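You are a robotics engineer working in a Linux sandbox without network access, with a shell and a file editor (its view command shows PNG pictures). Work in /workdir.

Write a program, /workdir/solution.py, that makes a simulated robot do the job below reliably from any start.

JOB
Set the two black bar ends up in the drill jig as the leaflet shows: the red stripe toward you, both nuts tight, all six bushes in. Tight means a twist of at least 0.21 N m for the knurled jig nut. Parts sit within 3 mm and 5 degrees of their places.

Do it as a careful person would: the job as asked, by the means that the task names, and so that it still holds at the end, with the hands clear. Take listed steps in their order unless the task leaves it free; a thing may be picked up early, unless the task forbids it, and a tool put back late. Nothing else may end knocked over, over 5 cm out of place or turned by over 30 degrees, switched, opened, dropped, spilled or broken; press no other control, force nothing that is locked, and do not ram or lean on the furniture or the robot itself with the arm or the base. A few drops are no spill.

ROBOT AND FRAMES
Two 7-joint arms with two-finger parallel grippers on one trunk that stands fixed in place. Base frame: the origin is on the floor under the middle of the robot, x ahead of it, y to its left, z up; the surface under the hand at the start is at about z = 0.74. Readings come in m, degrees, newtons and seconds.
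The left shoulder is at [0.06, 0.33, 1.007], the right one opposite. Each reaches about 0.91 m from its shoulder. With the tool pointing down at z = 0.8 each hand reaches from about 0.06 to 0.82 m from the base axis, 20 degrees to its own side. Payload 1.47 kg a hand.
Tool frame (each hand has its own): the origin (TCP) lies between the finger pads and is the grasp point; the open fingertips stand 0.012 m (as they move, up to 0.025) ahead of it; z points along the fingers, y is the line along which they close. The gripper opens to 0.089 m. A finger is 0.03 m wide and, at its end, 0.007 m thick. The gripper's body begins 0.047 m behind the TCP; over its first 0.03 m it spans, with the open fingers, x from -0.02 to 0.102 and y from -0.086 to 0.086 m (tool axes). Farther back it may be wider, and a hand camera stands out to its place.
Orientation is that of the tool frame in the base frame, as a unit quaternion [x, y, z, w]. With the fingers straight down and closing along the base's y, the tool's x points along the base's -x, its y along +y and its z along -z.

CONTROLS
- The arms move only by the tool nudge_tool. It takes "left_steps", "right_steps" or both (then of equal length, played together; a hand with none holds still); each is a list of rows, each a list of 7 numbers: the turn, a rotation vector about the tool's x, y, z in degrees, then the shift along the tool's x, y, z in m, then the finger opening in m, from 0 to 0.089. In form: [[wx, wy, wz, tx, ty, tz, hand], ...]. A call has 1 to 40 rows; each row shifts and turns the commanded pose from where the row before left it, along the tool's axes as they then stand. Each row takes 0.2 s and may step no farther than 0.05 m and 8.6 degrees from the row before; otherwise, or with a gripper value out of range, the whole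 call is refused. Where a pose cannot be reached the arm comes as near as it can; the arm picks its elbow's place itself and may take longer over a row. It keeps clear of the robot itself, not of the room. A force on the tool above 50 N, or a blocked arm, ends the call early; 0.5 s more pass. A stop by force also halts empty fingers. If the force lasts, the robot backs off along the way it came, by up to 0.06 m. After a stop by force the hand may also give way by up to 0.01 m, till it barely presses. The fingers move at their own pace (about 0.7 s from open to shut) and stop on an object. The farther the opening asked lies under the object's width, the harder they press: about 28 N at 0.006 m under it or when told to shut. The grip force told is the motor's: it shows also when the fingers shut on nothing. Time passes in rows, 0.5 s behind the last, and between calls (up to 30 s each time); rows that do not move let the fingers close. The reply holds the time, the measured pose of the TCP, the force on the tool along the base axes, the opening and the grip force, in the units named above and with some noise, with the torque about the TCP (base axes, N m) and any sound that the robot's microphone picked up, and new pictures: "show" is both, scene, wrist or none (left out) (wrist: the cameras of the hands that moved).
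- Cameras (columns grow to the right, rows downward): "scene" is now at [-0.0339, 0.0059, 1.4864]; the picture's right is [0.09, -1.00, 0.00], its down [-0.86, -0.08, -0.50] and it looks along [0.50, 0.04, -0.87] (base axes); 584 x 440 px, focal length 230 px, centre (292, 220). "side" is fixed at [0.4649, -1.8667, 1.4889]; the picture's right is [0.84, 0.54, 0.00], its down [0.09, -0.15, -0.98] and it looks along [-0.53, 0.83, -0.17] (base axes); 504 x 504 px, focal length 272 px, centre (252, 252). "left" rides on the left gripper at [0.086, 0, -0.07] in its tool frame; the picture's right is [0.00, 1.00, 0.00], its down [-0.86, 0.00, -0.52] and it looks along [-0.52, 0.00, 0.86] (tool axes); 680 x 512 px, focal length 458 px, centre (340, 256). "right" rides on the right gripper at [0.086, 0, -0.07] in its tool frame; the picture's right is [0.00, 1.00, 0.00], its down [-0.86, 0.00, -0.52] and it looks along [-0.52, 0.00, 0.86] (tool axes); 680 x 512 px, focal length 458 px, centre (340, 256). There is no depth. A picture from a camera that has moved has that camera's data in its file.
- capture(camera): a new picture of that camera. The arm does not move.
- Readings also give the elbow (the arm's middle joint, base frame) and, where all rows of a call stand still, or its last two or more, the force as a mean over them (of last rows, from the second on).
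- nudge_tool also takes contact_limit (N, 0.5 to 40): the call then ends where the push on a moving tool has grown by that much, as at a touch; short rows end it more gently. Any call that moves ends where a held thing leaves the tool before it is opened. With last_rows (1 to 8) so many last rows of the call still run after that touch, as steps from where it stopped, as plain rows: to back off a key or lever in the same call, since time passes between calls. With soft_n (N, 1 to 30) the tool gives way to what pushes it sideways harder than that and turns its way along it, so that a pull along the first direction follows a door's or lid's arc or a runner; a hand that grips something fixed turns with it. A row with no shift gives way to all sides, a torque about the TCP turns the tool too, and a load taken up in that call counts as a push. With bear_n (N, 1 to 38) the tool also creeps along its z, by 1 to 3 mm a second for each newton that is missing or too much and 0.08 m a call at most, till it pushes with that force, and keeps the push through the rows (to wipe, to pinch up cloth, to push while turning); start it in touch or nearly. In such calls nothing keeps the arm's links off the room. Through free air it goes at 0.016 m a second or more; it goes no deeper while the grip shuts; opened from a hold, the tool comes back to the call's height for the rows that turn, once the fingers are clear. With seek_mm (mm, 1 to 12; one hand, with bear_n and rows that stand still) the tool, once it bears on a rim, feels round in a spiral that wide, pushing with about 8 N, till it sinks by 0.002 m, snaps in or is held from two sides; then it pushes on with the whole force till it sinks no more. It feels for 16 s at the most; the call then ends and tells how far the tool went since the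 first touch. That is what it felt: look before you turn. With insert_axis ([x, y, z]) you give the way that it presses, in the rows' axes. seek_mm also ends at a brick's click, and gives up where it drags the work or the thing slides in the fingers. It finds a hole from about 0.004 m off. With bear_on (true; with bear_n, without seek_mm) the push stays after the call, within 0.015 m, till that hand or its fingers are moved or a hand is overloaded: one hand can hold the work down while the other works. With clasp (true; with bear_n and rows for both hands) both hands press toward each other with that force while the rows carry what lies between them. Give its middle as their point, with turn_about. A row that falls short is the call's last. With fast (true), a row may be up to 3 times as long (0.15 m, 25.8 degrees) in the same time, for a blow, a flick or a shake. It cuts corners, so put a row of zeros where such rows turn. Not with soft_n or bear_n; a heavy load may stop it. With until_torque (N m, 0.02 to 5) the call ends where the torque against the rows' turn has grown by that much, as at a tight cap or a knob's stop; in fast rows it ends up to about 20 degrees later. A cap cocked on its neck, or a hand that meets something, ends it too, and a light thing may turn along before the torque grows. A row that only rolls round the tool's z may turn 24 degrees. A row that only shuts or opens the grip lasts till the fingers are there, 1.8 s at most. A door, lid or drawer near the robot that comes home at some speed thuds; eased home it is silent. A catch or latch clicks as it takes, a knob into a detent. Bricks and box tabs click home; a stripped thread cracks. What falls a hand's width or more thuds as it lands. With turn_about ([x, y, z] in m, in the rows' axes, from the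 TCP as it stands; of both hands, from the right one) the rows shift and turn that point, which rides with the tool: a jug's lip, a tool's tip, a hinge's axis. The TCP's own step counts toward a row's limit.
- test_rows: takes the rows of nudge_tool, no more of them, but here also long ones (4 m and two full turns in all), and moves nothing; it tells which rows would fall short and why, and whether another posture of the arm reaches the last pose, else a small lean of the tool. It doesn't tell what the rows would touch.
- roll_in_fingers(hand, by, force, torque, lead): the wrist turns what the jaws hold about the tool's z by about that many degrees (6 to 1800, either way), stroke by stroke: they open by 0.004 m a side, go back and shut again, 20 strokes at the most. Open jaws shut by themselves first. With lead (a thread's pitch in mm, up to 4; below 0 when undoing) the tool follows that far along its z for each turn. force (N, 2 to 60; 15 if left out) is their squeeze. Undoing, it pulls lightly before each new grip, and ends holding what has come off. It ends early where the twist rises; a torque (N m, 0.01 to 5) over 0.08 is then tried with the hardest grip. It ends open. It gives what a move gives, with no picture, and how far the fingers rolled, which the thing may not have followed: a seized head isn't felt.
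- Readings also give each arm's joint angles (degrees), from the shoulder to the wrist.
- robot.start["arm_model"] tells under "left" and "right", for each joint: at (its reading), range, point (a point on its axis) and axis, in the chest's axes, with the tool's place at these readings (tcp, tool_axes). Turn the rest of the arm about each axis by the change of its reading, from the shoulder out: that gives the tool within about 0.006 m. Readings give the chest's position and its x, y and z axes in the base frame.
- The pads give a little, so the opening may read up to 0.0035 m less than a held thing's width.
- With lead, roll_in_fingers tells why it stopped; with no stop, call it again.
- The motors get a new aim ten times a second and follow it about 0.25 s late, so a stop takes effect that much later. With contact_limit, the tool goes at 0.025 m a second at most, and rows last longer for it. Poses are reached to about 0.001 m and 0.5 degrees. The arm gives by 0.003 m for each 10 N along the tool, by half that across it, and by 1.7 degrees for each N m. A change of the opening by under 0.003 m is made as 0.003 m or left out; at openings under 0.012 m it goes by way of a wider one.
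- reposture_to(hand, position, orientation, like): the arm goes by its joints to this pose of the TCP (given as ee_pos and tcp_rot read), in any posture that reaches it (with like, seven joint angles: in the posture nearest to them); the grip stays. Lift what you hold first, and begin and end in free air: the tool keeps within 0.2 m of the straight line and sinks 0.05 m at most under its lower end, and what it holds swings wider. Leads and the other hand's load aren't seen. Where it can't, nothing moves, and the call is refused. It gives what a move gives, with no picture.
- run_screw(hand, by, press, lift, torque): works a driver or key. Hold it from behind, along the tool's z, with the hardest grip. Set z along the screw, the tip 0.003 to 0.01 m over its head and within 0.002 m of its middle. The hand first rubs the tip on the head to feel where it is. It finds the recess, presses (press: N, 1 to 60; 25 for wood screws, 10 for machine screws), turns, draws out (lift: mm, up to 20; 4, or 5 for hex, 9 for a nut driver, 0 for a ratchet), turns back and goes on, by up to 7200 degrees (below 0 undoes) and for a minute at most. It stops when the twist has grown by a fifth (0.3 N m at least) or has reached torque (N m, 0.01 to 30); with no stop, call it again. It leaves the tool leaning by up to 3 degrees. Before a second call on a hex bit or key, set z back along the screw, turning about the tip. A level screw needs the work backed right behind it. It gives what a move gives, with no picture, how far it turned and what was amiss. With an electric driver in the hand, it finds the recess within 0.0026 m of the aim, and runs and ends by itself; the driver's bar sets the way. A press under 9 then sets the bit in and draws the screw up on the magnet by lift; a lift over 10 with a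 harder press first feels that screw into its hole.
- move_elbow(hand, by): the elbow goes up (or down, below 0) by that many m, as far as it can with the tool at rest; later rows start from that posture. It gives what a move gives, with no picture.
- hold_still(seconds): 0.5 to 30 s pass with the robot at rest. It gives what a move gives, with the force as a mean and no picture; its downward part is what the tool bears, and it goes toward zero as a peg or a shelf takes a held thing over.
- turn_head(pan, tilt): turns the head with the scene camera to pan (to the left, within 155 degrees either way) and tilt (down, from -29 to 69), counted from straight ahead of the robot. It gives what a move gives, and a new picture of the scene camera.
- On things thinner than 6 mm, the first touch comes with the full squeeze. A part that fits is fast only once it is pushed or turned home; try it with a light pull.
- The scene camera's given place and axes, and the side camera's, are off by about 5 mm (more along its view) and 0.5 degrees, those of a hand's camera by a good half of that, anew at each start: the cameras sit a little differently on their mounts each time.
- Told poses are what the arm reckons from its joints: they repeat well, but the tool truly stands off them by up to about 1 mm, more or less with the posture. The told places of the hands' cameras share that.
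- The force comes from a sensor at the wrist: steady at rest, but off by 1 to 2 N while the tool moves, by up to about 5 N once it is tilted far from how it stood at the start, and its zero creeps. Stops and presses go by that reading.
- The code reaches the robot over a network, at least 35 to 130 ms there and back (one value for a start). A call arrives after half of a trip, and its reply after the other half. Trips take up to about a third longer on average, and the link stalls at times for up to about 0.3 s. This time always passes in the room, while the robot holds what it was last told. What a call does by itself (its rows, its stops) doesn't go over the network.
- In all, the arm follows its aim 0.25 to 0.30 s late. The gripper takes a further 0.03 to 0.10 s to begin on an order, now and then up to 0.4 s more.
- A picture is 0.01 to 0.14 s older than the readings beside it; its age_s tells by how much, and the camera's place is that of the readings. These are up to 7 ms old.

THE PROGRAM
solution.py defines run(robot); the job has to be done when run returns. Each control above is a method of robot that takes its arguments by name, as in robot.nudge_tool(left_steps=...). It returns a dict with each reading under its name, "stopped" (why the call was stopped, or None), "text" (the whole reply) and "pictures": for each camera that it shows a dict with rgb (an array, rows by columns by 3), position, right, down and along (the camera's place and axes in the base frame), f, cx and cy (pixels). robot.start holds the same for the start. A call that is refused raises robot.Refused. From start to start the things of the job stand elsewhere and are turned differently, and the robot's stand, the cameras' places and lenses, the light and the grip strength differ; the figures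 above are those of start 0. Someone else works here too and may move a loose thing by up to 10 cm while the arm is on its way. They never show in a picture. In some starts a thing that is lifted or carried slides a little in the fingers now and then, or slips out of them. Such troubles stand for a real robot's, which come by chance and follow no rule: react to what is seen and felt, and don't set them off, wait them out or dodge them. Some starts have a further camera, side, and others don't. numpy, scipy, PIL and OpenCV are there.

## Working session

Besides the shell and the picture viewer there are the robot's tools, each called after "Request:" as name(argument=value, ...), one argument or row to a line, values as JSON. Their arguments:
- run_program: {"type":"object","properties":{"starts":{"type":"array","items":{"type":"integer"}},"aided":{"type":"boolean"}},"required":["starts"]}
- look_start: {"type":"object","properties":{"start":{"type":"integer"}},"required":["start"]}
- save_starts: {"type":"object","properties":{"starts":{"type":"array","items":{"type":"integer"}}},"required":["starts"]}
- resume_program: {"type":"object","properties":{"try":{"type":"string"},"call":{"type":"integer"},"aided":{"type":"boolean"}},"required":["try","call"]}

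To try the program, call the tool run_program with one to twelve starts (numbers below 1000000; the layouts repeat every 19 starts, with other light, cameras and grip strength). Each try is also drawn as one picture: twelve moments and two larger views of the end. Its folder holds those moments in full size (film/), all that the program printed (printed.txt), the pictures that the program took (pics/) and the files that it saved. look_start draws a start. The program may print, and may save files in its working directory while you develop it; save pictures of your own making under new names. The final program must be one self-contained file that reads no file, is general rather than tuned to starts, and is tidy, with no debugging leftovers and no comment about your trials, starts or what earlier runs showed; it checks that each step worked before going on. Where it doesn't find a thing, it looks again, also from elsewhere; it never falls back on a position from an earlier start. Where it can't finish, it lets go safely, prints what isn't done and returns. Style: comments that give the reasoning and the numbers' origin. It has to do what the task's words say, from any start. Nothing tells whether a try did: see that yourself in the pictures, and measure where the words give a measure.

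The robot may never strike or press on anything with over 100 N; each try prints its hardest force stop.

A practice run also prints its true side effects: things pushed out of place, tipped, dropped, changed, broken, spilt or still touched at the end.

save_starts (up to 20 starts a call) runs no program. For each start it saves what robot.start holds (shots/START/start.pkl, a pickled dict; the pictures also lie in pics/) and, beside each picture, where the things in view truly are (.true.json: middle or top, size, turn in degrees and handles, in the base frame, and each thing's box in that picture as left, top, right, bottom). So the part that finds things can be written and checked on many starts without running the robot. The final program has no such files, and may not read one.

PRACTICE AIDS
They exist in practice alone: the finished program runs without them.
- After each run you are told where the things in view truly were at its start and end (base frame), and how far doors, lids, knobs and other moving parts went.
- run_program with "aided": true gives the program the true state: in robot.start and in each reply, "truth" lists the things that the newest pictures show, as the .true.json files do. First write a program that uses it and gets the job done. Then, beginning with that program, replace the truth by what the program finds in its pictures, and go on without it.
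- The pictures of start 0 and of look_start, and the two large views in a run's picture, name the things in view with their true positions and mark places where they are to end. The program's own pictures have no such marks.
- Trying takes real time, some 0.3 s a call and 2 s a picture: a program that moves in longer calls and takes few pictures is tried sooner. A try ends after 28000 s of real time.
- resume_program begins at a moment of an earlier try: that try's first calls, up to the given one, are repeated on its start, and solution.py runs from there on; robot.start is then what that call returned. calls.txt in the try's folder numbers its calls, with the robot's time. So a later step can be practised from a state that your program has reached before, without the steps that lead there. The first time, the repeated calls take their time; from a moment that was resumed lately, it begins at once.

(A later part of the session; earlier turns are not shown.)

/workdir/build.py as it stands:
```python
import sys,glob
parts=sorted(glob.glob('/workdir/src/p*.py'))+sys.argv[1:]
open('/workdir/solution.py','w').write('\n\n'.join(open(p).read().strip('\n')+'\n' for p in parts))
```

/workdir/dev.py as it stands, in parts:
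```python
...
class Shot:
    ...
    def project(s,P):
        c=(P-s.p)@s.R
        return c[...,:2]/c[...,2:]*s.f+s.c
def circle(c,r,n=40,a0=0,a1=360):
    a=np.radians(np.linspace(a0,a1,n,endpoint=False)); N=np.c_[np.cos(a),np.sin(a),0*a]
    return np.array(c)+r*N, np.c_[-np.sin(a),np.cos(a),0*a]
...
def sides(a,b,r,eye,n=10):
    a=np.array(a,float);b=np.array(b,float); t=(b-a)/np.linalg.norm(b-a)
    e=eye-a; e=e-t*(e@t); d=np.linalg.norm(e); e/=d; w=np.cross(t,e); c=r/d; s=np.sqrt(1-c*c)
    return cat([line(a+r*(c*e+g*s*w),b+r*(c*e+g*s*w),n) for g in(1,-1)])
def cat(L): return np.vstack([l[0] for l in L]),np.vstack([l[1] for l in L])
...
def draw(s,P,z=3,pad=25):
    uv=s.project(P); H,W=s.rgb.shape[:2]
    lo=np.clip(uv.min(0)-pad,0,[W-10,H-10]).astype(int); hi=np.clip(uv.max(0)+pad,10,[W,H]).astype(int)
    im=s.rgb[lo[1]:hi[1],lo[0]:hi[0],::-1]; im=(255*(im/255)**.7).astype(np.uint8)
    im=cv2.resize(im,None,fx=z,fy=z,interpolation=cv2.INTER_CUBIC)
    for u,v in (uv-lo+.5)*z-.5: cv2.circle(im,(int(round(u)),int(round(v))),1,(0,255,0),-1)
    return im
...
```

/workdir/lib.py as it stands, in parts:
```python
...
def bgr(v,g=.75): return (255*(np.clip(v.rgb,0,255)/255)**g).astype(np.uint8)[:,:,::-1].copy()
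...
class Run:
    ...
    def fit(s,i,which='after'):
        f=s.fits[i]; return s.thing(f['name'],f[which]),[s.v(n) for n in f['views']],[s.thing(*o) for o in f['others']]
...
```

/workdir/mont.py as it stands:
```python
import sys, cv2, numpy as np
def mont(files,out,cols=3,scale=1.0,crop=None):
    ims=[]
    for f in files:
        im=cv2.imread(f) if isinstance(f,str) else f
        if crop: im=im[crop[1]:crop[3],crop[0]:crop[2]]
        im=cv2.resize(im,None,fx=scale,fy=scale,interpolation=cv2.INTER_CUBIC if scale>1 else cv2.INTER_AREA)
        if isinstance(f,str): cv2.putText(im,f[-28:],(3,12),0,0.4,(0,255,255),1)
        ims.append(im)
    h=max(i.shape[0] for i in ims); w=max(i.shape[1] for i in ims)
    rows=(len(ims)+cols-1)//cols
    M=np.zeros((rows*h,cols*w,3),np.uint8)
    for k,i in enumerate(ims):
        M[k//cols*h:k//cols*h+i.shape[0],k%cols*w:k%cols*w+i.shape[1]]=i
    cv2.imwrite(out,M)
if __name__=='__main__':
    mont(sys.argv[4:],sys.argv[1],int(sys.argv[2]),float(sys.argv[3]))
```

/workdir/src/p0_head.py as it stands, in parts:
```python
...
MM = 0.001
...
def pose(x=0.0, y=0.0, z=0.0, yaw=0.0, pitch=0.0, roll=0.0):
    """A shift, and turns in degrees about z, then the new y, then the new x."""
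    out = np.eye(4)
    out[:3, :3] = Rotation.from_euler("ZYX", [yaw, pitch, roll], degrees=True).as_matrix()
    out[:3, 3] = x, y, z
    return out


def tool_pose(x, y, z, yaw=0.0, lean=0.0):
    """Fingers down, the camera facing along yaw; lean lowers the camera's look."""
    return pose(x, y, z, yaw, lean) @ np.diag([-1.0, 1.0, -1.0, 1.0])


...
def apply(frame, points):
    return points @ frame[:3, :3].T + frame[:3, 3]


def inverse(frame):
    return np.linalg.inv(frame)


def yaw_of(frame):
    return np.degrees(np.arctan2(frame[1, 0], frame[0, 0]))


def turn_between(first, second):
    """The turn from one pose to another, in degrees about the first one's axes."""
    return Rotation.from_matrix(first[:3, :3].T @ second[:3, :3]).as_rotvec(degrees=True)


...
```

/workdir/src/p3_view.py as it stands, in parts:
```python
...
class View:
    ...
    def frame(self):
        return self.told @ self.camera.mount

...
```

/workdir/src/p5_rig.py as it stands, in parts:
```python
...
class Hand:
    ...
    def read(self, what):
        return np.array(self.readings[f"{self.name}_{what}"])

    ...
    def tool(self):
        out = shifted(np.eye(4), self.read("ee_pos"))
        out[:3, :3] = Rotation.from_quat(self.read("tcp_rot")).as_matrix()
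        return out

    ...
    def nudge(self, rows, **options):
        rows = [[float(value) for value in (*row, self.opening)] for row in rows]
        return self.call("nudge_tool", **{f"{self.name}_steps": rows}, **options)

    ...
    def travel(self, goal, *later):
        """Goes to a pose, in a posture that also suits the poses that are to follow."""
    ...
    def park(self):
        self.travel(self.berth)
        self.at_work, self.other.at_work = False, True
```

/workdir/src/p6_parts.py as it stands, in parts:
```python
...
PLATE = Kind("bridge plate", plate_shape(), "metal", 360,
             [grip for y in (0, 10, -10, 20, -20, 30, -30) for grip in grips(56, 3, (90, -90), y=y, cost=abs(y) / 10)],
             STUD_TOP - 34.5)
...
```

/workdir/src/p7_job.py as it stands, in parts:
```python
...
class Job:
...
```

```bash
cd /workdir && cat > t4.py <<'E'
from lib import *
R=Run('008')
ims=[]
for n in (68,72,76,80,84,88):
    v=R.v(n); im=bgr(v,.6)
    uv=v.project(v.tool[:3,3]+v.tool[:3,2]*0.035)[0].astype(int)
    ims.append(cv2.resize(im[uv[1]-75:uv[1]+110,uv[0]-85:uv[0]+85],None,fx=3.2,fy=3.2,interpolation=cv2.INTER_CUBIC))
mont(ims,'v/a.png',3)
E
python3 t4.py; sed -n 1,200p dev.py
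```

```text
"""development version of the edge fitter (free geometry)"""
import numpy as np, cv2, pickle
from scipy.spatial.transform import Rotation as Rot
from scipy.optimize import least_squares
np.set_printoptions(precision=4,suppress=True,linewidth=160)
class Shot:
    def __init__(s,pic):
        s.rgb=pic['rgb'].astype(np.float32)
        M=np.array([pic['right'],pic['down'],pic['along']]).T
        U,_,V=np.linalg.svd(M); s.R0=U@V; s.p0=np.array(pic['position'],float)
        s.f=pic['f']; s.c=np.array([pic['cx']-.5,pic['cy']-.5]); s.mount(np.zeros(6))
        s.img=cv2.GaussianBlur(s.rgb,(0,0),0.7)
    def mount(s,k):
        s.R=s.R0@Rot.from_rotvec(k[:3]).as_matrix(); s.p=s.p0+s.R0@k[3:6]
    def project(s,P):
        c=(P-s.p)@s.R
        return c[...,:2]/c[...,2:]*s.f+s.c
def circle(c,r,n=40,a0=0,a1=360):
    a=np.radians(np.linspace(a0,a1,n,endpoint=False)); N=np.c_[np.cos(a),np.sin(a),0*a]
    return np.array(c)+r*N, np.c_[-np.sin(a),np.cos(a),0*a]
def line(a,b,n=20):
    a=np.array(a,float);b=np.array(b,float); t=np.linspace(.08,.92,n)[:,None]
    return a+(b-a)*t, np.tile((b-a)/np.linalg.norm(b-a),(n,1))
def rect(c,hx,hy,n=20):
    c=np.array(c,float); k=[c+[sx*hx,sy*hy,0] for sx,sy in[(1,1),(-1,1),(-1,-1),(1,-1)]]
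    return cat([line(k[i],k[(i+1)%4],n) for i in range(4)])
def sides(a,b,r,eye,n=10):
    a=np.array(a,float);b=np.array(b,float); t=(b-a)/np.linalg.norm(b-a)
    e=eye-a; e=e-t*(e@t); d=np.linalg.norm(e); e/=d; w=np.cross(t,e); c=r/d; s=np.sqrt(1-c*c)
    return cat([line(a+r*(c*e+g*s*w),b+r*(c*e+g*s*w),n) for g in(1,-1)])
def cat(L): return np.vstack([l[0] for l in L]),np.vstack([l[1] for l in L])
def search(s,P,T,rng):
    uv=s.project(P); t=s.project(P+T*1e-4)-uv; t/=np.linalg.norm(t,axis=1)[:,None]+1e-12
    n=np.c_[-t[:,1],t[:,0]]; d=np.arange(-rng-1,rng+1.01,.5)
    prof=0
    for o in(-1,0,1):
        q=(uv[:,None]+n[:,None]*d[None,:,None]+o*t[:,None]).astype(np.float32)
        prof=prof+cv2.remap(s.img,q[...,0],q[...,1],cv2.INTER_CUBIC,borderMode=cv2.BORDER_REPLICATE)/3
    g=np.linalg.norm(prof[:,2:]-prof[:,:-2],axis=2); d=d[1:-1]
    pk=(g[:,1:-1]>=g[:,2:])&(g[:,1:-1]>=g[:,:-2])
    sc=np.where(pk,np.sqrt(g[:,1:-1])*np.exp(-.5*(d[1:-1]/rng)**2*2),0); i=sc.argmax(1)+1; k=np.arange(len(P))
    a,b,c=g[k,i-1],g[k,i],g[k,i+1]
    off=d[i]+.25*(a-c)/np.minimum(a-2*b+c,-1e-6)
    H,W=s.rgb.shape[:2]
    ok=(sc.max(1)>0)&(b>3)&(uv[:,0]>3)&(uv[:,0]<W-4)&(uv[:,1]>3)&(uv[:,1]<H-4)&(((P-s.p)@s.R)[:,2]>.02)
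    return uv+n*off[:,None],n,ok
def fit(shots,model,x0,free,rngs=(8,5,3,2,2),verbose=True):
    """model(x,i,shot)->P,T in base frame (and mounts the shot)"""
    x=dict(x0)
    for rng in rngs:
        M=[search(s,*model(x,i,s),rng) for i,s in enumerate(shots)]
        def res(v):
            y=dict(x); y.update(zip(free,v)); out=[]
            for i,(s,(q,n,ok)) in enumerate(zip(shots,M)):
                P,_=model(y,i,s); out.append(((s.project(P[ok])-q[ok])*n[ok]).sum(1))
            return np.concatenate(out)
        r=least_squares(res,[x[k] for k in free],loss='cauchy',f_scale=max(.3,rng/8),x_scale='jac',diff_step=None,max_nfev=15)
        x.update(zip(free,r.x))
    f=r.fun
    if verbose: print('n',len(f),'median |r| %.3f'%np.median(abs(f)),'in0.5 %.2f'%np.mean(abs(f)<.5))
    return x
def draw(s,P,z=3,pad=25):
    uv=s.project(P); H,W=s.rgb.shape[:2]
    lo=np.clip(uv.min(0)-pad,0,[W-10,H-10]).astype(int); hi=np.clip(uv.max(0)+pad,10,[W,H]).astype(int)
    im=s.rgb[lo[1]:hi[1],lo[0]:hi[0],::-1]; im=(255*(im/255)**.7).astype(np.uint8)
    im=cv2.resize(im,None,fx=z,fy=z,interpolation=cv2.INTER_CUBIC)
    for u,v in (uv-lo+.5)*z-.5: cv2.circle(im,(int(round(u)),int(round(v))),1,(0,255,0),-1)
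    return im
def place(PT,x,y,z,yaw,pitch=0):
    R=Rot.from_euler('ZY',[yaw,pitch],degrees=True).as_matrix(); return PT[0]@R.T+[x,y,z],PT[1]@R.T
def eye_in(s,x,y,z,yaw,pitch=0):
    R=Rot.from_euler('ZY',[yaw,pitch],degrees=True).as_matrix(); return (s.p-[x,y,z])@R
def load(n,d='runs/003_start0/'): return Shot(pickle.load(open(d+n+'.pkl','rb')))
```

View /workdir/v/a.png

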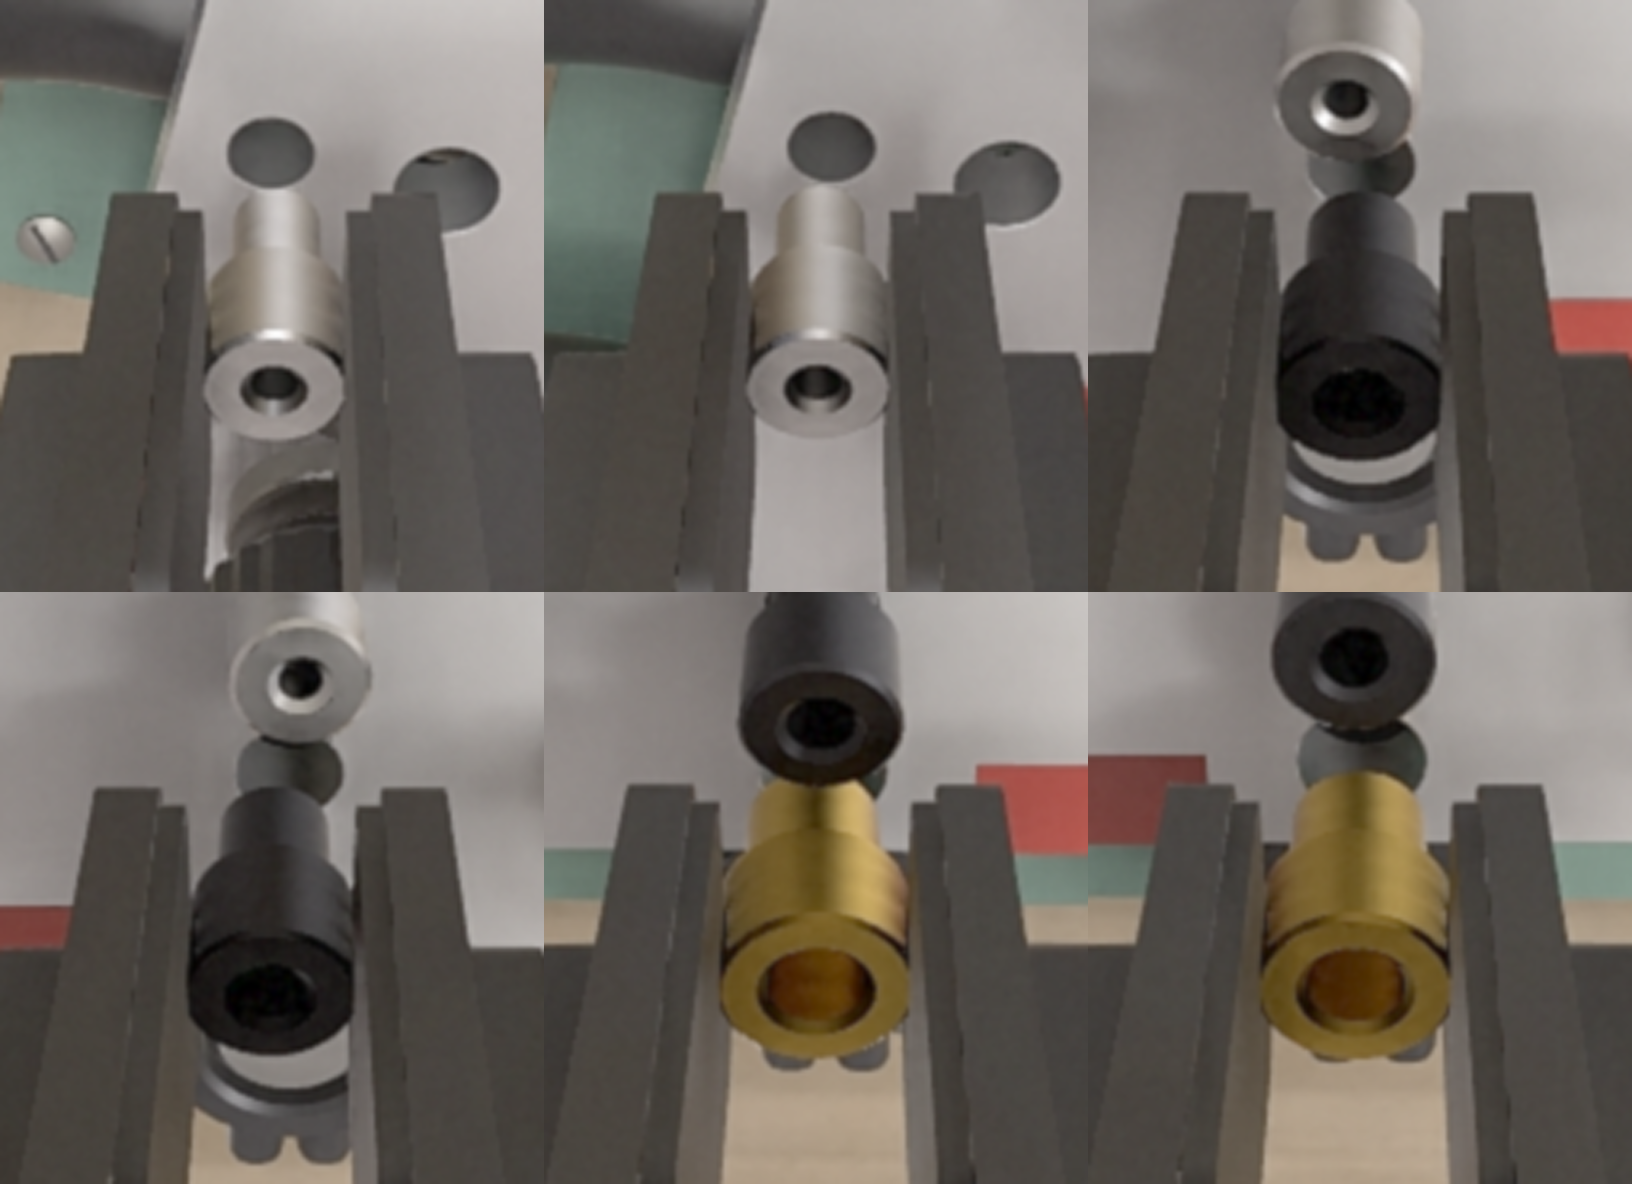

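```bash
cd /workdir && cat > d_servo.py <<'E'
np.set_printoptions(precision=1,suppress=True,linewidth=220)
def run(robot):
    job=Job(robot); job.right.park(); h=job.left
    h.travel(tool_pose(.49,.145,.92,180))
    out=open('servo.txt','w')
    cmd=h.tool[:3,3].copy(); P0=cmd.copy()
    def step(d,n=1,tag='',still=0,**k):
        nonlocal cmd
        d=np.array(d,float)*MM; R=np.diag([1.,-1,-1])
        r=h.nudge([(0,0,0,*(R.T@d/n))]*n+[(0,)*6]*still,**k); cmd=cmd+d
        print(tag,'t%.2f'%r['time'],'cmd',(cmd-P0)*1e3,'got',(h.tool[:3,3]-P0)*1e3,'err',(h.tool[:3,3]-cmd)*1e3,'rot',turn_between(tool_pose(0,0,0,180),h.tool).round(1),h.read('joint angles'),file=out)
    print(P0,file=out)
    for i in range(6): step((0,0,0),tag='still')
    for ax in (0,1):
        for sgn in (1,-1,-1,1):
            for i in range(4):
                d=np.zeros(3); d[ax]=.3*sgn; step(d,tag='s%d'%ax)
            step((0,0,0),tag='still')
    for ax in (0,1,2):
        for sgn in (1,-1):
            d=np.zeros(3); d[ax]=2*sgn; step(d,tag='b%d'%ax)
            for i in range(3): step((0,0,0),tag='still')
    for rep in range(2):
        for i in range(6): step((0,0,-2),2,tag='down',contact_limit=5)
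        for i in range(2): step((0,0,0),tag='still')
        step((3,3,12),2,tag='up'); step((-3,-3,0),2,tag='up')
        for i in range(2): step((0,0,0),tag='still')
    step((0,0,-40),2,tag='fast')
    for i in range(5): step((0,0,0),tag='still')
    step((0,0,40),2,tag='fast')
    step((0,0,0),15,tag='still15')
    step((0,0,0),15,tag='still15')
E
python3 build.py d_servo.py
```

```text
(no output)
```

Request:
run_program(
  starts=[4],
  aided=true,
)

```text
start 4: the program ran to its end; ended at 108 s after 105 calls; force stops 0; side effects: none; picture: runs/009_start4/film.png
truly, at the start (base frame, m): jig bridge plate middle [0.341, 0.104, 0.746], turned -94.0 degrees; jig saddle middle [0.572, 0.175, 0.754], turned 58.0 degrees; black bar end middle [0.515, 0.37, 0.763], turned 13.0 degrees; jig sleeve middle [0.568, 0.12, 0.757], turned 14.0 degrees; jig spigot middle [0.266, -0.072, 0.77], turned -90.0 degrees; jig saddle middle [0.567, 0.008, 0.754], turned -103.0 degrees; black bar end middle [0.402, -0.106, 0.763], turned -167.0 degrees; jig sleeve middle [0.445, -0.036, 0.757], turned 135.0 degrees; knurled jig nut middle [0.396, 0.415, 0.748], turned 85.0 degrees; stripped bar end middle [0.486, -0.234, 0.761], turned -180.0 degrees; wooden spindle middle [0.34, -0.24, 0.776], turned -90.0 degrees; stripped bar end middle [0.486, -0.3, 0.761], turned -180.0 degrees; jig leaflet middle [0.738, 0.048, 0.873], turned -97.0 degrees; wooden spindle middle [0.34, -0.305, 0.776], turned -90.0 degrees; jig parts block middle [0.265, 0.078, 0.757], turned -90.0 degrees; masking cap middle [0.265, -0.264, 0.748], turned -90.0 degrees
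truly, at the end (base frame, m): jig bridge plate middle [0.341, 0.104, 0.746], turned -94.0 degrees; jig saddle middle [0.572, 0.175, 0.754], turned 58.0 degrees; black bar end middle [0.515, 0.37, 0.763], turned 13.0 degrees; jig sleeve middle [0.568, 0.12, 0.757], turned 14.0 degrees; jig spigot middle [0.266, -0.072, 0.77], turned -90.0 degrees; jig saddle middle [0.567, 0.008, 0.754], turned -103.0 degrees; black bar end middle [0.402, -0.106, 0.763], turned -167.0 degrees; jig sleeve middle [0.445, -0.036, 0.757], turned 135.0 degrees; thick washer middle [0.266, -0.127, 0.772], turned -90.0 degrees; small drill bush middle [0.266, -0.022, 0.762], turned -90.0 degrees; knurled jig nut middle [0.396, 0.415, 0.748], turned 85.0 degrees; knurled jig nut middle [0.319, -0.182, 0.748], turned -70.0 degrees; jig leaflet middle [0.738, 0.048, 0.873], turned -97.0 degrees; jig parts block middle [0.265, 0.078, 0.757], turned -90.0 degrees; masking plug middle [0.265, -0.411, 0.758], turned -90.0 degrees; masking plug middle [0.265, -0.457, 0.758], turned -90.0 degrees
```

```bash
cd /workdir && cat runs/009_start4/servo.txt | cut -c1-150
```

```text
[0.5 0.1 0.9]
still t11.10 cmd [0. 0. 0.] got [0.  0.  0.2] err [0.  0.  0.2] rot [-0.1  0.2  0.2] [ 24.1   2.6  -0.8 122.1   0.1  55.1  23.1]
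still t12.00 cmd [0. 0. 0.] got [0.  0.  0.2] err [0.  0.  0.2] rot [-0.1  0.2  0.2] [ 24.1   2.6  -0.8 122.1   0.1  55.1  23.1]
still t12.90 cmd [0. 0. 0.] got [0.  0.  0.2] err [0.  0.  0.2] rot [-0.1  0.2  0.2] [ 24.1   2.6  -0.8 122.1   0.1  55.1  23.1]
still t13.80 cmd [0. 0. 0.] got [0.  0.  0.2] err [0.  0.  0.2] rot [-0.1  0.2  0.2] [ 24.1   2.6  -0.8 122.1   0.1  55.1  23.1]
still t14.60 cmd [0. 0. 0.] got [0.  0.  0.2] err [0.  0.  0.2] rot [-0.1  0.2  0.2] [ 24.1   2.6  -0.8 122.1   0.1  55.1  23.1]
still t15.50 cmd [0. 0. 0.] got [0.  0.  0.2] err [0.  0.  0.2] rot [-0.1  0.2  0.2] [ 24.1   2.6  -0.8 122.1   0.1  55.1  23.1]
s0 t16.30 cmd [0.3 0.  0. ] got [0.  0.  0.2] err [-0.3  0.   0.2] rot [-0.1  0.2  0.2] [ 24.1   2.6  -0.8 122.1   0.1  55.1  23.1]
s0 t17.20 cmd [0.6 0.  0. ] got [0.  0.  0.2] err [-0.6  0.   0.2] rot [-0.1  0.2  0.2] [ 24.1   2.6  -0.8 122.1   0.1  55.1  23.1]
s0 t18.10 cmd [0.9 0.  0. ] got [0.  0.  0.2] err [-0.9  0.   0.2] rot [-0.1  0.2  0.2] [ 24.1   2.6  -0.8 122.1   0.1  55.1  23.1]
s0 t18.90 cmd [1.2 0.  0. ] got [1.3 0.4 0.4] err [0.1 0.4 0.4] rot [-0.1  0.2  0.1] [ 24.    2.8  -0.9 121.8   0.1  55.2  23. ]
still t19.80 cmd [1.2 0.  0. ] got [1.2 0.3 0.4] err [-0.   0.3  0.4] rot [-0.1  0.2  0.2] [ 24.1   2.8  -0.9 121.8   0.1  55.2  23. ]
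s0 t20.60 cmd [0.9 0.  0. ] got [0.  0.2 0.3] err [-0.9  0.2  0.3] rot [-0.1  0.2  0.2] [ 24.1   2.6  -0.8 122.1   0.1  55.1  23.1]
s0 t21.50 cmd [0.6 0.  0. ] got [0.  0.2 0.4] err [-0.6  0.2  0.4] rot [-0.1  0.2  0.2] [ 24.1   2.6  -0.8 122.1   0.1  55.1  23.1]
s0 t22.40 cmd [0.3 0.  0. ] got [0.  0.2 0.4] err [-0.3  0.2  0.4] rot [-0.1  0.2  0.2] [ 24.1   2.6  -0.8 122.1   0.1  55.1  23.1]
s0 t23.20 cmd [0. 0. 0.] got [0.  0.2 0.4] err [0.  0.2 0.4] rot [-0.1  0.2  0.2] [ 24.1   2.6  -0.8 122.1   0.1  55.1  23.1]
still t24.10 cmd [0. 0. 0.] got [0.  0.2 0.4] err [0.  0.2 0.4] rot [-0.1  0.2  0.2] [ 24.1   2.6  -0.8 122.1   0.1  55.1  23.1]
s0 t24.90 cmd [-0.3  0.   0. ] got [0.  0.2 0.4] err [0.3 0.2 0.4] rot [-0.1  0.2  0.2] [ 24.1   2.6  -0.8 122.1   0.1  55.1  23.1]
s0 t25.80 cmd [-0.6  0.   0. ] got [-1.1  0.7  0.1] err [-0.5  0.7  0.1] rot [-0.1  0.2  0.2] [ 24.1   2.4  -0.9 122.3   0.1  55.1  23. ]
s0 t26.70 cmd [-0.9  0.   0. ] got [-1.1  0.7  0.2] err [-0.2  0.7  0.2] rot [-0.1  0.2  0.2] [ 24.1   2.4  -0.8 122.3   0.1  55.1  23. ]
s0 t27.60 cmd [-1.2  0.   0. ] got [-1.6 -0.3  0.2] err [-0.4 -0.3  0.2] rot [-0.1  0.2  0.2] [ 24.1   2.4  -0.8 122.3   0.1  55.1  23.2]
still t28.40 cmd [-1.2  0.   0. ] got [-1.5 -0.1  0.3] err [-0.3 -0.1  0.3] rot [-0.1  0.2  0.2] [ 24.1   2.4  -0.8 122.3   0.1  55.1  23.2]
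s0 t29.30 cmd [-0.9  0.   0. ] got [-1.5 -0.1  0.2] err [-0.6 -0.1  0.2] rot [-0.1  0.2  0.2] [ 24.1   2.4  -0.8 122.3   0.1  55.1  23.2]
s0 t30.10 cmd [-0.6  0.   0. ] got [-1.5 -0.1  0.2] err [-0.9 -0.1  0.2] rot [-0.1  0.2  0.2] [ 24.1   2.4  -0.8 122.3   0.1  55.1  23.2]
s0 t31.00 cmd [-0.3  0.   0. ] got [-0.9  0.6  0.2] err [-0.6  0.6  0.2] rot [-0.1  0.2  0.1] [ 24.1   2.4  -0.9 122.3   0.1  55.1  23. ]
s0 t31.90 cmd [0. 0. 0.] got [-0.1  0.1  0.3] err [-0.1  0.1  0.3] rot [-0.1  0.2  0.2] [ 24.1   2.6  -0.8 122.1   0.1  55.1  23. ]
still t32.70 cmd [0. 0. 0.] got [0.  0.1 0.3] err [0.  0.1 0.3] rot [-0.1  0.2  0.2] [ 24.1   2.6  -0.8 122.1   0.1  55.1  23. ]
s1 t33.60 cmd [0.  0.3 0. ] got [0.  0.1 0.3] err [ 0.  -0.2  0.3] rot [-0.1  0.2  0.2] [ 24.1   2.6  -0.8 122.1   0.1  55.1  23. ]
s1 t34.50 cmd [0.  0.6 0. ] got [-1.   0.8  0.1] err [-1.   0.2  0.1] rot [-0.1  0.2  0.2] [ 24.1   2.4  -0.8 122.3   0.1  55.1  23. ]
s1 t35.30 cmd [0.  0.9 0. ] got [-0.9  0.7  0.1] err [-0.9 -0.2  0.1] rot [-0.1  0.2  0.2] [ 24.1   2.4  -0.8 122.3   0.1  55.1  23. ]
s1 t36.20 cmd [0.  1.2 0. ] got [-0.2  1.6  0.3] err [-0.2  0.4  0.3] rot [-0.1  0.2  0.1] [ 24.    2.5  -0.9 122.2   0.1  55.1  22.9]
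still t37.00 cmd [0.  1.2 0. ] got [-0.3  1.5  0.3] err [-0.3  0.3  0.3] rot [-0.1  0.2  0.2] [ 24.    2.5  -0.9 122.2   0.1  55.1  22.9]
s1 t37.90 cmd [0.  0.9 0. ] got [-0.3  1.4  0.3] err [-0.3  0.5  0.3] rot [-0.1  0.2  0.2] [ 24.    2.5  -0.9 122.2   0.1  55.1  22.9]
s1 t38.80 cmd [0.  0.6 0. ] got [-0.3  1.4  0.3] err [-0.3  0.8  0.3] rot [-0.1  0.2  0.2] [ 24.    2.5  -0.9 122.2   0.1  55.1  22.9]
s1 t39.60 cmd [0.  0.3 0. ] got [-0.9  0.6  0.4] err [-0.9  0.3  0.4] rot [-0.1  0.2  0.2] [ 24.1   2.4  -0.8 122.3   0.1  55.1  23. ]
s1 t40.50 cmd [0. 0. 0.] got [0.  0.  0.2] err [0.  0.  0.2] rot [-0.1  0.2  0.2] [ 24.1   2.6  -0.8 122.1   0.1  55.1  23.1]
still t41.30 cmd [0. 0. 0.] got [-0.1  0.   0.2] err [-0.1  0.   0.2] rot [-0.1  0.2  0.2] [ 24.1   2.6  -0.8 122.1   0.1  55.1  23.1]
s1 t42.20 cmd [ 0.  -0.3  0. ] got [-0.1  0.1  0.2] err [-0.1  0.4  0.2] rot [-0.1  0.2  0.2] [ 24.1   2.6  -0.8 122.1   0.1  55.1  23. ]
s1 t43.10 cmd [ 0.  -0.6  0. ] got [-0.1  0.1  0.2] err [-0.1  0.7  0.2] rot [-0.1  0.2  0.2] [ 24.1   2.6  -0.8 122.1   0.1  55.1  23.1]
s1 t44.00 cmd [ 0.  -0.9  0. ] got [-0.9 -0.9  0.3] err [-0.9 -0.   0.3] rot [-0.1  0.2  0.2] [ 24.1   2.5  -0.7 122.1   0.1  55.1  23.2]
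s1 t44.80 cmd [ 0.  -1.2  0. ] got [-0.9 -0.8  0.3] err [-0.9  0.4  0.3] rot [-0.1  0.2  0.2] [ 24.1   2.5  -0.8 122.1   0.1  55.1  23.2]
still t45.70 cmd [ 0.  -1.2  0. ] got [-0.9 -0.8  0.3] err [-0.9  0.4  0.3] rot [-0.1  0.2  0.2] [ 24.1   2.5  -0.8 122.1   0.1  55.1  23.2]
s1 t46.60 cmd [ 0.  -0.9  0. ] got [-0.9 -0.8  0.3] err [-0.9  0.1  0.3] rot [-0.1  0.2  0.2] [ 24.1   2.5  -0.8 122.1   0.1  55.1  23.2]
s1 t47.40 cmd [ 0.  -0.6  0. ] got [-0.9 -0.8  0.3] err [-0.9 -0.2  0.3] rot [-0.1  0.2  0.2] [ 24.1   2.5  -0.8 122.1   0.1  55.1  23.2]
s1 t48.30 cmd [ 0.  -0.3  0. ] got [-0.3  0.3  0.3] err [-0.3  0.6  0.3] rot [-0.1  0.2  0.2] [ 24.1   2.6  -0.8 122.1   0.1  55.1  23. ]
s1 t49.10 cmd [0. 0. 0.] got [-0.4  0.2  0.3] err [-0.4  0.2  0.3] rot [-0.1  0.2  0.2] [ 24.1   2.6  -0.8 122.1   0.1  55.1  23.1]
still t50.00 cmd [0. 0. 0.] got [-0.4  0.2  0.3] err [-0.4  0.2  0.3] rot [-0.1  0.2  0.2] [ 24.1   2.6  -0.8 122.1   0.1  55.1  23.1]
b0 t50.90 cmd [2. 0. 0.] got [1.3 0.3 0.1] err [-0.7  0.3  0.1] rot [-0.1  0.2  0.1] [ 24.    2.8  -0.9 121.8   0.1  55.2  22.9]
still t51.70 cmd [2. 0. 0.] got [1.2 0.2 0.1] err [-0.8  0.2  0.1] rot [-0.1  0.2  0.2] [ 24.    2.8  -0.9 121.8   0.1  55.2  23. ]
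still t52.60 cmd [2. 0. 0.] got [1.2 0.2 0.1] err [-0.8  0.2  0.1] rot [-0.1  0.2  0.2] [ 24.    2.8  -0.9 121.8   0.1  55.2  23. ]
still t53.50 cmd [2. 0. 0.] got [1.2 0.2 0.1] err [-0.8  0.2  0.1] rot [-0.1  0.2  0.2] [ 24.    2.8  -0.9 121.8   0.1  55.2  23. ]
b0 t54.30 cmd [0. 0. 0.] got [-0.2 -0.2 -0.1] err [-0.2 -0.2 -0.1] rot [-0.1  0.2  0.2] [ 24.1   2.6  -0.8 122.1   0.1  55.1  23.1]
still t55.20 cmd [0. 0. 0.] got [-0.1 -0.1  0. ] err [-0.1 -0.1  0. ] rot [-0.1  0.2  0.2] [ 24.1   2.6  -0.8 122.1   0.1  55.1  23. ]
still t56.00 cmd [0. 0. 0.] got [-0.1 -0.1  0. ] err [-0.1 -0.1  0. ] rot [-0.1  0.2  0.2] [ 24.1   2.6  -0.8 122.1   0.1  55.1  23. ]
still t56.90 cmd [0. 0. 0.] got [-0.1 -0.1  0. ] err [-0.1 -0.1  0. ] rot [-0.1  0.2  0.2] [ 24.1   2.6  -0.8 122.1   0.1  55.1  23. ]
b1 t57.80 cmd [0. 2. 0.] got [-0.5  1.7  0. ] err [-0.5 -0.3  0. ] rot [-0.1  0.2  0.1] [ 24.    2.4  -0.9 122.3   0.1  55.1  22.9]
still t58.60 cmd [0. 2. 0.] got [-0.5  1.5  0.1] err [-0.5 -0.5  0.1] rot [-0.1  0.2  0.2] [ 24.    2.4  -0.9 122.3   0.1  55.1  22.9]
still t59.50 cmd [0. 2. 0.] got [-0.5  1.5  0.1] err [-0.5 -0.5  0.1] rot [-0.1  0.2  0.2] [ 24.    2.4  -0.9 122.3   0.1  55.1  22.9]
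still t60.40 cmd [0. 2. 0.] got [-0.5  1.5  0.1] err [-0.5 -0.5  0.1] rot [-0.1  0.2  0.2] [ 24.    2.4  -0.9 122.3   0.1  55.1  22.9]
b1 t61.20 cmd [0. 0. 0.] got [-0.4  0.   0.2] err [-0.4  0.   0.2] rot [-0.1  0.2  0.2] [ 24.1   2.6  -0.8 122.1   0.1  55.1  23.1]
still t62.10 cmd [0. 0. 0.] got [-0.3  0.1  0.1] err [-0.3  0.1  0.1] rot [-0.1  0.2  0.2] [ 24.    2.6  -0.8 122.1   0.1  55.1  23. ]
still t62.90 cmd [0. 0. 0.] got [-0.3  0.1  0.2] err [-0.3  0.1  0.2] rot [-0.1  0.2  0.2] [ 24.    2.6  -0.8 122.1   0.1  55.1  23. ]
still t63.80 cmd [0. 0. 0.] got [-0.3  0.1  0.2] err [-0.3  0.1  0.2] rot [-0.1  0.2  0.2] [ 24.    2.6  -0.8 122.1   0.1  55.1  23. ]
b2 t64.70 cmd [0. 0. 2.] got [-0.2  0.1  2.1] err [-0.2  0.1  0.1] rot [-0.1  0.2  0.2] [ 24.    2.4  -0.8 121.9   0.1  55.4  23.1]
still t65.50 cmd [0. 0. 2.] got [-0.2  0.1  1.9] err [-0.2  0.1 -0.1] rot [-0.1  0.2  0.2] [ 24.    2.4  -0.8 121.9   0.1  55.4  23.1]
still t66.40 cmd [0. 0. 2.] got [-0.2  0.1  1.9] err [-0.2  0.1 -0.1] rot [-0.1  0.2  0.2] [ 24.    2.4  -0.8 121.9   0.1  55.4  23.1]
still t67.20 cmd [0. 0. 2.] got [-0.2  0.1  2. ] err [-0.2  0.1  0. ] rot [-0.1  0.2  0.2] [ 24.    2.4  -0.8 121.9   0.1  55.4  23. ]
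b2 t68.10 cmd [0. 0. 0.] got [-0.1  0.2  0.7] err [-0.1  0.2  0.7] rot [-0.1  0.2  0.2] [ 24.    2.6  -0.8 122.    0.1  55.2  23. ]
still t69.00 cmd [0. 0. 0.] got [-0.2  0.3  0.5] err [-0.2  0.3  0.5] rot [-0.1  0.2  0.2] [ 24.    2.6  -0.8 122.1   0.1  55.2  23. ]
still t69.80 cmd [0. 0. 0.] got [-0.2  0.3  0.6] err [-0.2  0.3  0.6] rot [-0.1  0.2  0.2] [ 24.    2.6  -0.8 122.1   0.1  55.2  23. ]
still t70.70 cmd [0. 0. 0.] got [-0.2  0.3  0.6] err [-0.2  0.3  0.6] rot [-0.1  0.2  0.2] [ 24.    2.6  -0.8 122.1   0.1  55.2  23.1]
down t71.70 cmd [ 0.  0. -2.] got [-0.1  0.  -1.6] err [-0.1  0.   0.4] rot [-0.1  0.2  0.2] [ 24.    2.8  -0.8 122.2   0.1  54.8  23. ]
down t72.80 cmd [ 0.  0. -4.] got [-0.8  0.4 -3.6] err [-0.8  0.4  0.4] rot [-0.1  0.2  0.2] [ 24.    2.7  -0.8 122.6   0.1  54.5  23. ]
down t73.90 cmd [ 0.  0. -6.] got [-0.4  0.6 -5.5] err [-0.4  0.6  0.5] rot [-0.1  0.2  0.2] [ 24.    2.9  -0.8 122.7   0.1  54.2  23. ]
down t74.90 cmd [ 0.  0. -8.] got [-0.5  0.4 -7.6] err [-0.5  0.4  0.4] rot [-0.1  0.2  0.2] [ 24.    3.1  -0.8 122.9   0.1  53.8  23. ]
down t76.00 cmd [  0.   0. -10.] got [-0.5  0.5 -9.7] err [-0.5  0.5  0.3] rot [-0.1  0.2  0.2] [ 24.    3.3  -0.8 123.    0.1  53.5  23. ]
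down t77.10 cmd [  0.   0. -12.] got [ -0.2   0.4 -12. ] err [-0.2  0.4  0. ] rot [-0.1  0.2  0.2] [ 24.    3.5  -0.8 123.1   0.1  53.2  23. ]
still t77.90 cmd [  0.   0. -12.] got [ -0.1   0.3 -11.8] err [-0.1  0.3  0.2] rot [-0.1  0.2  0.2] [ 24.    3.5  -0.8 123.1   0.1  53.2  23. ]
still t78.80 cmd [  0.   0. -12.] got [ -0.1   0.3 -11.8] err [-0.1  0.3  0.2] rot [-0.1  0.2  0.2] [ 24.    3.5  -0.8 123.1   0.1  53.2  23. ]
up t79.80 cmd [3. 3. 0.] got [2.3 4.1 0.1] err [-0.7  1.1  0.1] rot [-0.1  0.2  0.1] [ 23.7   2.7  -1.  121.9   0.1  55.1  22.5]
up t80.90 cmd [0. 0. 0.] got [-0.3 -0.3  0.4] err [-0.3 -0.3  0.4] rot [-0.1  0.2  0.2] [ 23.9   2.6  -0.7 122.1   0.1  55.1  23.1]
still t81.80 cmd [0. 0. 0.] got [-0.1  0.   0.5] err [-0.1  0.   0.5] rot [-0.1  0.2  0.2] [ 23.9   2.6  -0.7 122.1   0.1  55.1  23. ]
still t82.60 cmd [0. 0. 0.] got [-0.1  0.   0.5] err [-0.1  0.   0.5] rot [-0.1  0.2  0.2] [ 23.9   2.6  -0.7 122.1   0.1  55.1  23. ]
down t83.70 cmd [ 0.  0. -2.] got [ 0.1 -0.1 -1.8] err [ 0.1 -0.1  0.2] rot [-0.1  0.2  0.2] [ 23.9   2.8  -0.7 122.2   0.1  54.8  23. ]
down t84.80 cmd [ 0.  0. -4.] got [-0.6  0.5 -3.5] err [-0.6  0.5  0.5] rot [-0.1  0.2  0.2] [ 23.9   2.8  -0.7 122.6   0.1  54.4  23. ]
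down t85.80 cmd [ 0.  0. -6.] got [-0.3  0.6 -5.7] err [-0.3  0.6  0.3] rot [-0.1  0.2  0.2] [ 23.9   2.9  -0.7 122.7   0.1  54.1  23. ]
down t86.90 cmd [ 0.  0. -8.] got [-0.3  0.6 -7.8] err [-0.3  0.6  0.2] rot [-0.1  0.2  0.2] [ 23.9   3.1  -0.7 122.8   0.1  53.8  23. ]
down t88.00 cmd [  0.   0. -10.] got [-0.3  0.4 -9.9] err [-0.3  0.4  0.1] rot [-0.1  0.2  0.2] [ 23.9   3.3  -0.7 123.    0.1  53.5  23. ]
down t89.00 cmd [  0.   0. -12.] got [ -0.5   0.7 -11.6] err [-0.5  0.7  0.4] rot [-0.1  0.2  0.2] [ 23.9   3.5  -0.7 123.1   0.1  53.2  23. ]
still t89.90 cmd [  0.   0. -12.] got [ -0.4   0.6 -11.5] err [-0.4  0.6  0.5] rot [-0.1  0.2  0.2] [ 23.9   3.4  -0.7 123.1   0.1  53.2  23. ]
still t90.80 cmd [  0.   0. -12.] got [ -0.4   0.6 -11.5] err [-0.4  0.6  0.5] rot [-0.1  0.2  0.2] [ 23.9   3.4  -0.7 123.1   0.1  53.2  23. ]
up t91.80 cmd [3. 3. 0.] got [2.5 4.1 0.9] err [-0.5  1.1  0.9] rot [-0.1  0.2  0.1] [ 23.5   2.7  -0.9 121.9   0.1  55.2  22.5]
up t92.90 cmd [0. 0. 0.] got [-0.4 -0.2  0.6] err [-0.4 -0.2  0.6] rot [-0.1  0.2  0.2] [ 23.9   2.5  -0.6 122.1   0.1  55.2  23.1]
still t93.80 cmd [0. 0. 0.] got [-0.4 -0.2  0.7] err [-0.4 -0.2  0.7] rot [-0.1  0.2  0.2] [ 23.9   2.5  -0.6 122.1   0.1  55.2  23.1]
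still t94.60 cmd [0. 0. 0.] got [-0.4 -0.2  0.7] err [-0.4 -0.2  0.7] rot [-0.1  0.2  0.2] [ 23.9   2.5  -0.6 122.1   0.1  55.2  23.1]
fast t95.70 cmd [  0.   0. -40.] got [ -0.6   0.2 -39.4] err [-0.6  0.2  0.6] rot [-0.1  0.2  0.2] [ 23.7   5.8  -0.4 125.2   0.1  48.7  23. ]
still t96.50 cmd [  0.   0. -40.] got [ -0.9   0.4 -39.3] err [-0.9  0.4  0.7] rot [-0.1  0.2  0.2] [ 23.7   5.8  -0.4 125.3   0.1  48.7  23. ]
still t97.40 cmd [  0.   0. -40.] got [ -0.8   0.3 -39.3] err [-0.8  0.3  0.7] rot [-0.1  0.2  0.2] [ 23.7   5.8  -0.4 125.3   0.1  48.7  23. ]
still t98.20 cmd [  0.   0. -40.] got [ -0.9   0.3 -39.4] err [-0.9  0.3  0.6] rot [-0.1  0.2  0.2] [ 23.7   5.8  -0.4 125.3   0.1  48.7  23. ]
still t99.10 cmd [  0.   0. -40.] got [ -0.8   0.3 -39.3] err [-0.8  0.3  0.7] rot [-0.1  0.2  0.2] [ 23.7   5.8  -0.4 125.3   0.1  48.7  23. ]
still t100.00 cmd [  0.   0. -40.] got [ -0.9   0.3 -39.4] err [-0.9  0.3  0.6] rot [-0.1  0.2  0.2] [ 23.7   5.8  -0.4 125.3   0.1  48.7  23. ]
fast t101.00 cmd [0. 0. 0.] got [-1.3  0.5  0.6] err [-1.3  0.5  0.6] rot [-0.1  0.2  0.2] [ 23.6   2.3  -0.3 122.3   0.   55.1  23.1]
still15 t104.70 cmd [0. 0. 0.] got [-1.1  0.4  0.5] err [-1.1  0.4  0.5] rot [-0.1  0.2  0.2] [ 23.6   2.4  -0.3 122.2   0.1  55.2  23.1]
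still15 t108.30 cmd [0. 0. 0.] got [-1.1  0.4  0.5] err [-1.1  0.4  0.5] rot [-0.1  0.2  0.2] [ 23.6   2.4  -0.3 122.2   0.1  55.2  23.1]
```

```bash
cd /workdir
cat > t5.py <<'E'
from lib import *
R=Run('008')
def six(T): return np.r_[T[:3,3]*1e3,Rotation.from_matrix(T[:3,:3]).as_rotvec(degrees=True)]
np.set_printoptions(precision=2)
for i,f in enumerate(R.fits):
    if f['who']=='set' and f['name']=='jig' and f['views'][0]>50:
        t,V,O=R.fit(i); O=O+[t]
        pl=[o for o in O if getattr(o,'kind',None) is PLATE][0]
        for sl in ((1,1,.7,0,0,.4),(1,1,0,0,0,.4)):
            pl.frame=t.frame@pose(.0145,0,.0345)
            q=fit(pl,V,sl,O); print(i,f['views'],'%.2f'%q,six(pl.frame),'holes',(apply(pl.frame,np.array([[0,.035,.012],[0,-.035,.012]]))*1e3).round(2).ravel(),'yaw cam %.0f'%yaw_of(V[0].tool@np.diag([-1.,1,-1,1])))
        print('   jig',six(t.frame))
E
python3 t5.py
```

```text
77 [52] 0.92 [472.97 110.53 795.16   0.     0.     0.37] holes [472.74 145.53 807.16 473.19  75.53 807.16] yaw cam -165
77 [52] 0.81 [472.5  109.93 794.28   0.     0.     0.37] holes [472.27 144.93 806.28 472.72  74.93 806.28] yaw cam -165
   jig [457.73 110.55 759.78   0.     0.     0.38]
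82 [56] 0.93 [472.12 110.51 795.81   0.     0.     0.33] holes [471.92 145.51 807.81 472.32  75.51 807.81] yaw cam -179
82 [56] 0.67 [471.53 110.85 794.78   0.     0.     0.32] holes [471.33 145.85 806.78 471.72  75.86 806.78] yaw cam -179
   jig [456.84 110.41 760.28   0.     0.     0.38]
87 [60] 0.93 [472.11 110.65 795.28   0.     0.     0.  ] holes [472.11 145.65 807.28 472.12  75.65 807.28] yaw cam -179
87 [60] 0.84 [471.68 110.25 794.56   0.     0.    -0.04] holes [471.71 145.25 806.56 471.66  75.25 806.56] yaw cam -179
   jig [456.93 110.55 760.06   0.     0.     0.08]
92 [64] 1.00 [472.58 110.48 795.52   0.     0.    -0.05] holes [472.61 145.48 807.52 472.55  75.48 807.52] yaw cam 135
92 [64] 0.89 [472.36 111.33 794.7    0.     0.    -0.05] holes [472.39 146.33 806.7  472.33  76.33 806.7 ] yaw cam 135
   jig [457.45 110.52 760.2    0.     0.    -0.02]
97 [68] 0.74 [472.35 110.42 795.39   0.     0.    -0.12] holes [472.42 145.42 807.39 472.27  75.42 807.39] yaw cam 105
97 [68] 0.69 [472.15 110.73 794.65   0.     0.    -0.03] holes [472.17 145.73 806.65 472.13  75.73 806.65] yaw cam 105
   jig [457.21 110.37 760.15   0.     0.    -0.14]
102 [72] 0.95 [471.84 110.63 795.42   0.     0.     0.3 ] holes [471.65 145.63 807.42 472.02  75.64 807.42] yaw cam 105
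102 [72] 0.66 [471.55 111.21 794.5    0.     0.     0.28] holes [471.38 146.21 806.5  471.71  76.21 806.5 ] yaw cam 105
   jig [457.32 110.54 760.     0.     0.    -0.06]
107 [76] 0.86 [471.65 110.71 795.41   0.     0.     0.39] holes [471.41 145.71 807.41 471.89  75.71 807.41] yaw cam -180
107 [76] 0.73 [471.1  110.24 794.51   0.     0.     0.23] holes [470.96 145.24 806.51 471.24  75.24 806.51] yaw cam -180
   jig [456.95 110.68 760.01   0.     0.    -0.01]
112 [80] 0.86 [471.45 110.69 795.56   0.     0.     0.37] holes [471.23 145.69 807.56 471.68  75.69 807.56] yaw cam -180
112 [80] 0.42 [470.96 110.58 794.6    0.     0.     0.38] holes [470.73 145.58 806.6  471.19  75.58 806.6 ] yaw cam -180
   jig [456.79 110.41 760.1    0.     0.     0.03]
117 [84] 0.81 [471.8  110.49 795.35   0.     0.     0.35] holes [471.59 145.49 807.35 472.02  75.49 807.35] yaw cam -180
117 [84] 0.63 [471.38 110.09 794.51   0.     0.     0.22] holes [471.25 145.09 806.51 471.51  75.09 806.51] yaw cam -180
   jig [457.22 110.44 760.01   0.     0.    -0.01]
122 [88] 0.77 [471.74 110.74 795.4    0.     0.     0.31] holes [471.55 145.74 807.4  471.93  75.74 807.4 ] yaw cam 180
122 [88] 0.51 [471.42 110.57 794.42   0.     0.     0.28] holes [471.25 145.57 806.42 471.59  75.57 806.42] yaw cam 180
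   jig [457.12 110.4  759.92   0.     0.     0.01]
```

```bash
cd /workdir && cat > t6.py <<'E'
from lib import *
import dev
R=Run('008')
np.set_printoptions(precision=2)
def shot(n):
    v=R.v(n); s=dev.Shot(R.raw[n][1]); s.R=v.frame[:3,:3]; s.p=v.frame[:3,3]; return s
ims=[]
for i,n,r,b in ((96,68,6,2.9),(101,72,6,2.9),(106,76,7,3.7),(111,80,7,3.7),(116,84,8,4.8),(121,88,8,4.8)):
    t,V,O=R.fit(i); s=shot(n); Tl=V[0].tool; c=apply(t.frame,np.array([0,0,.011]))*1e3
    az=np.degrees(np.arctan2(*(s.p-c/1e3)[1::-1]))
    def model(x,k,s):
        C=lambda z:np.array([x['x'],x['y'],x['z']+z])/1e3
        L=[dev.circle(C(22),x['face']/1e3,16,az+120,az+240),dev.circle(C(22),x['face']/1e3,16,az-60,az+60),dev.circle(C(22),x['bore']/1e3,24),
           dev.circle(C(x['neck']),r/1e3,14,az-60,az+60),dev.circle(C(x['tip']),x['pin']/1e3,14,az-60,az+60),dev.sides(C(1),C(7),x['pin']/1e3,s.p,6),dev.sides(C(12),C(20),r/1e3,s.p,6)]
        return dev.cat(L)
    x=dict(x=c[0],y=c[1],z=c[2]-11,face=r-.3,bore=b,neck=11,tip=0,pin=r-2)
    x=dev.fit([s],model,x,['x','y','face','bore','neck','tip','pin'],rngs=(3,2,2))
    print({k:round(float(v),2) for k,v in x.items()}, 'in tool',(apply(inverse(Tl),np.array([x['x'],x['y'],x['z']])/1e3)*1e3))
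    ims.append(dev.draw(s,model(x,0,s)[0],5,12))
mont(ims,'v/a.png',3)
E
python3 t6.py
```

```text
n 107 median |r| 0.662 in0.5 0.27
{'x': 489.62, 'y': 146.04, 'z': 816.62, 'face': 5.7, 'bore': 2.9, 'neck': 11.0, 'tip': 0.0, 'pin': 4.0} in tool [ 0.06  0.06 38.48]
n 107 median |r| 0.117 in0.5 0.80
{'x': 490.93, 'y': 76.14, 'z': 817.69, 'face': 5.53, 'bore': 2.71, 'neck': 11.37, 'tip': 0.88, 'pin': 4.0} in tool [ 0.67  0.09 38.11]
n 99 median |r| 0.639 in0.5 0.43
{'x': 470.76, 'y': 145.45, 'z': 816.54, 'face': 6.7, 'bore': 3.7, 'neck': 11.0, 'tip': 0.0, 'pin': 5.0} in tool [-0.51 -0.08 37.55]
n 100 median |r| 0.607 in0.5 0.42
{'x': 472.61, 'y': 76.87, 'z': 816.53, 'face': 6.7, 'bore': 3.7, 'neck': 11.0, 'tip': 0.0, 'pin': 5.0} in tool [-0.84 -0.1  37.56]
n 97 median |r| 0.964 in0.5 0.24
{'x': 454.34, 'y': 145.63, 'z': 816.68, 'face': 7.7, 'bore': 4.8, 'neck': 11.0, 'tip': 0.0, 'pin': 6.0} in tool [-1.08 -0.11 37.91]
n 105 median |r| 0.172 in0.5 0.77
{'x': 453.75, 'y': 75.57, 'z': 816.04, 'face': 7.52, 'bore': 4.72, 'neck': 11.37, 'tip': 0.92, 'pin': 6.08} in tool [-0.3  -0.17 37.57]
```

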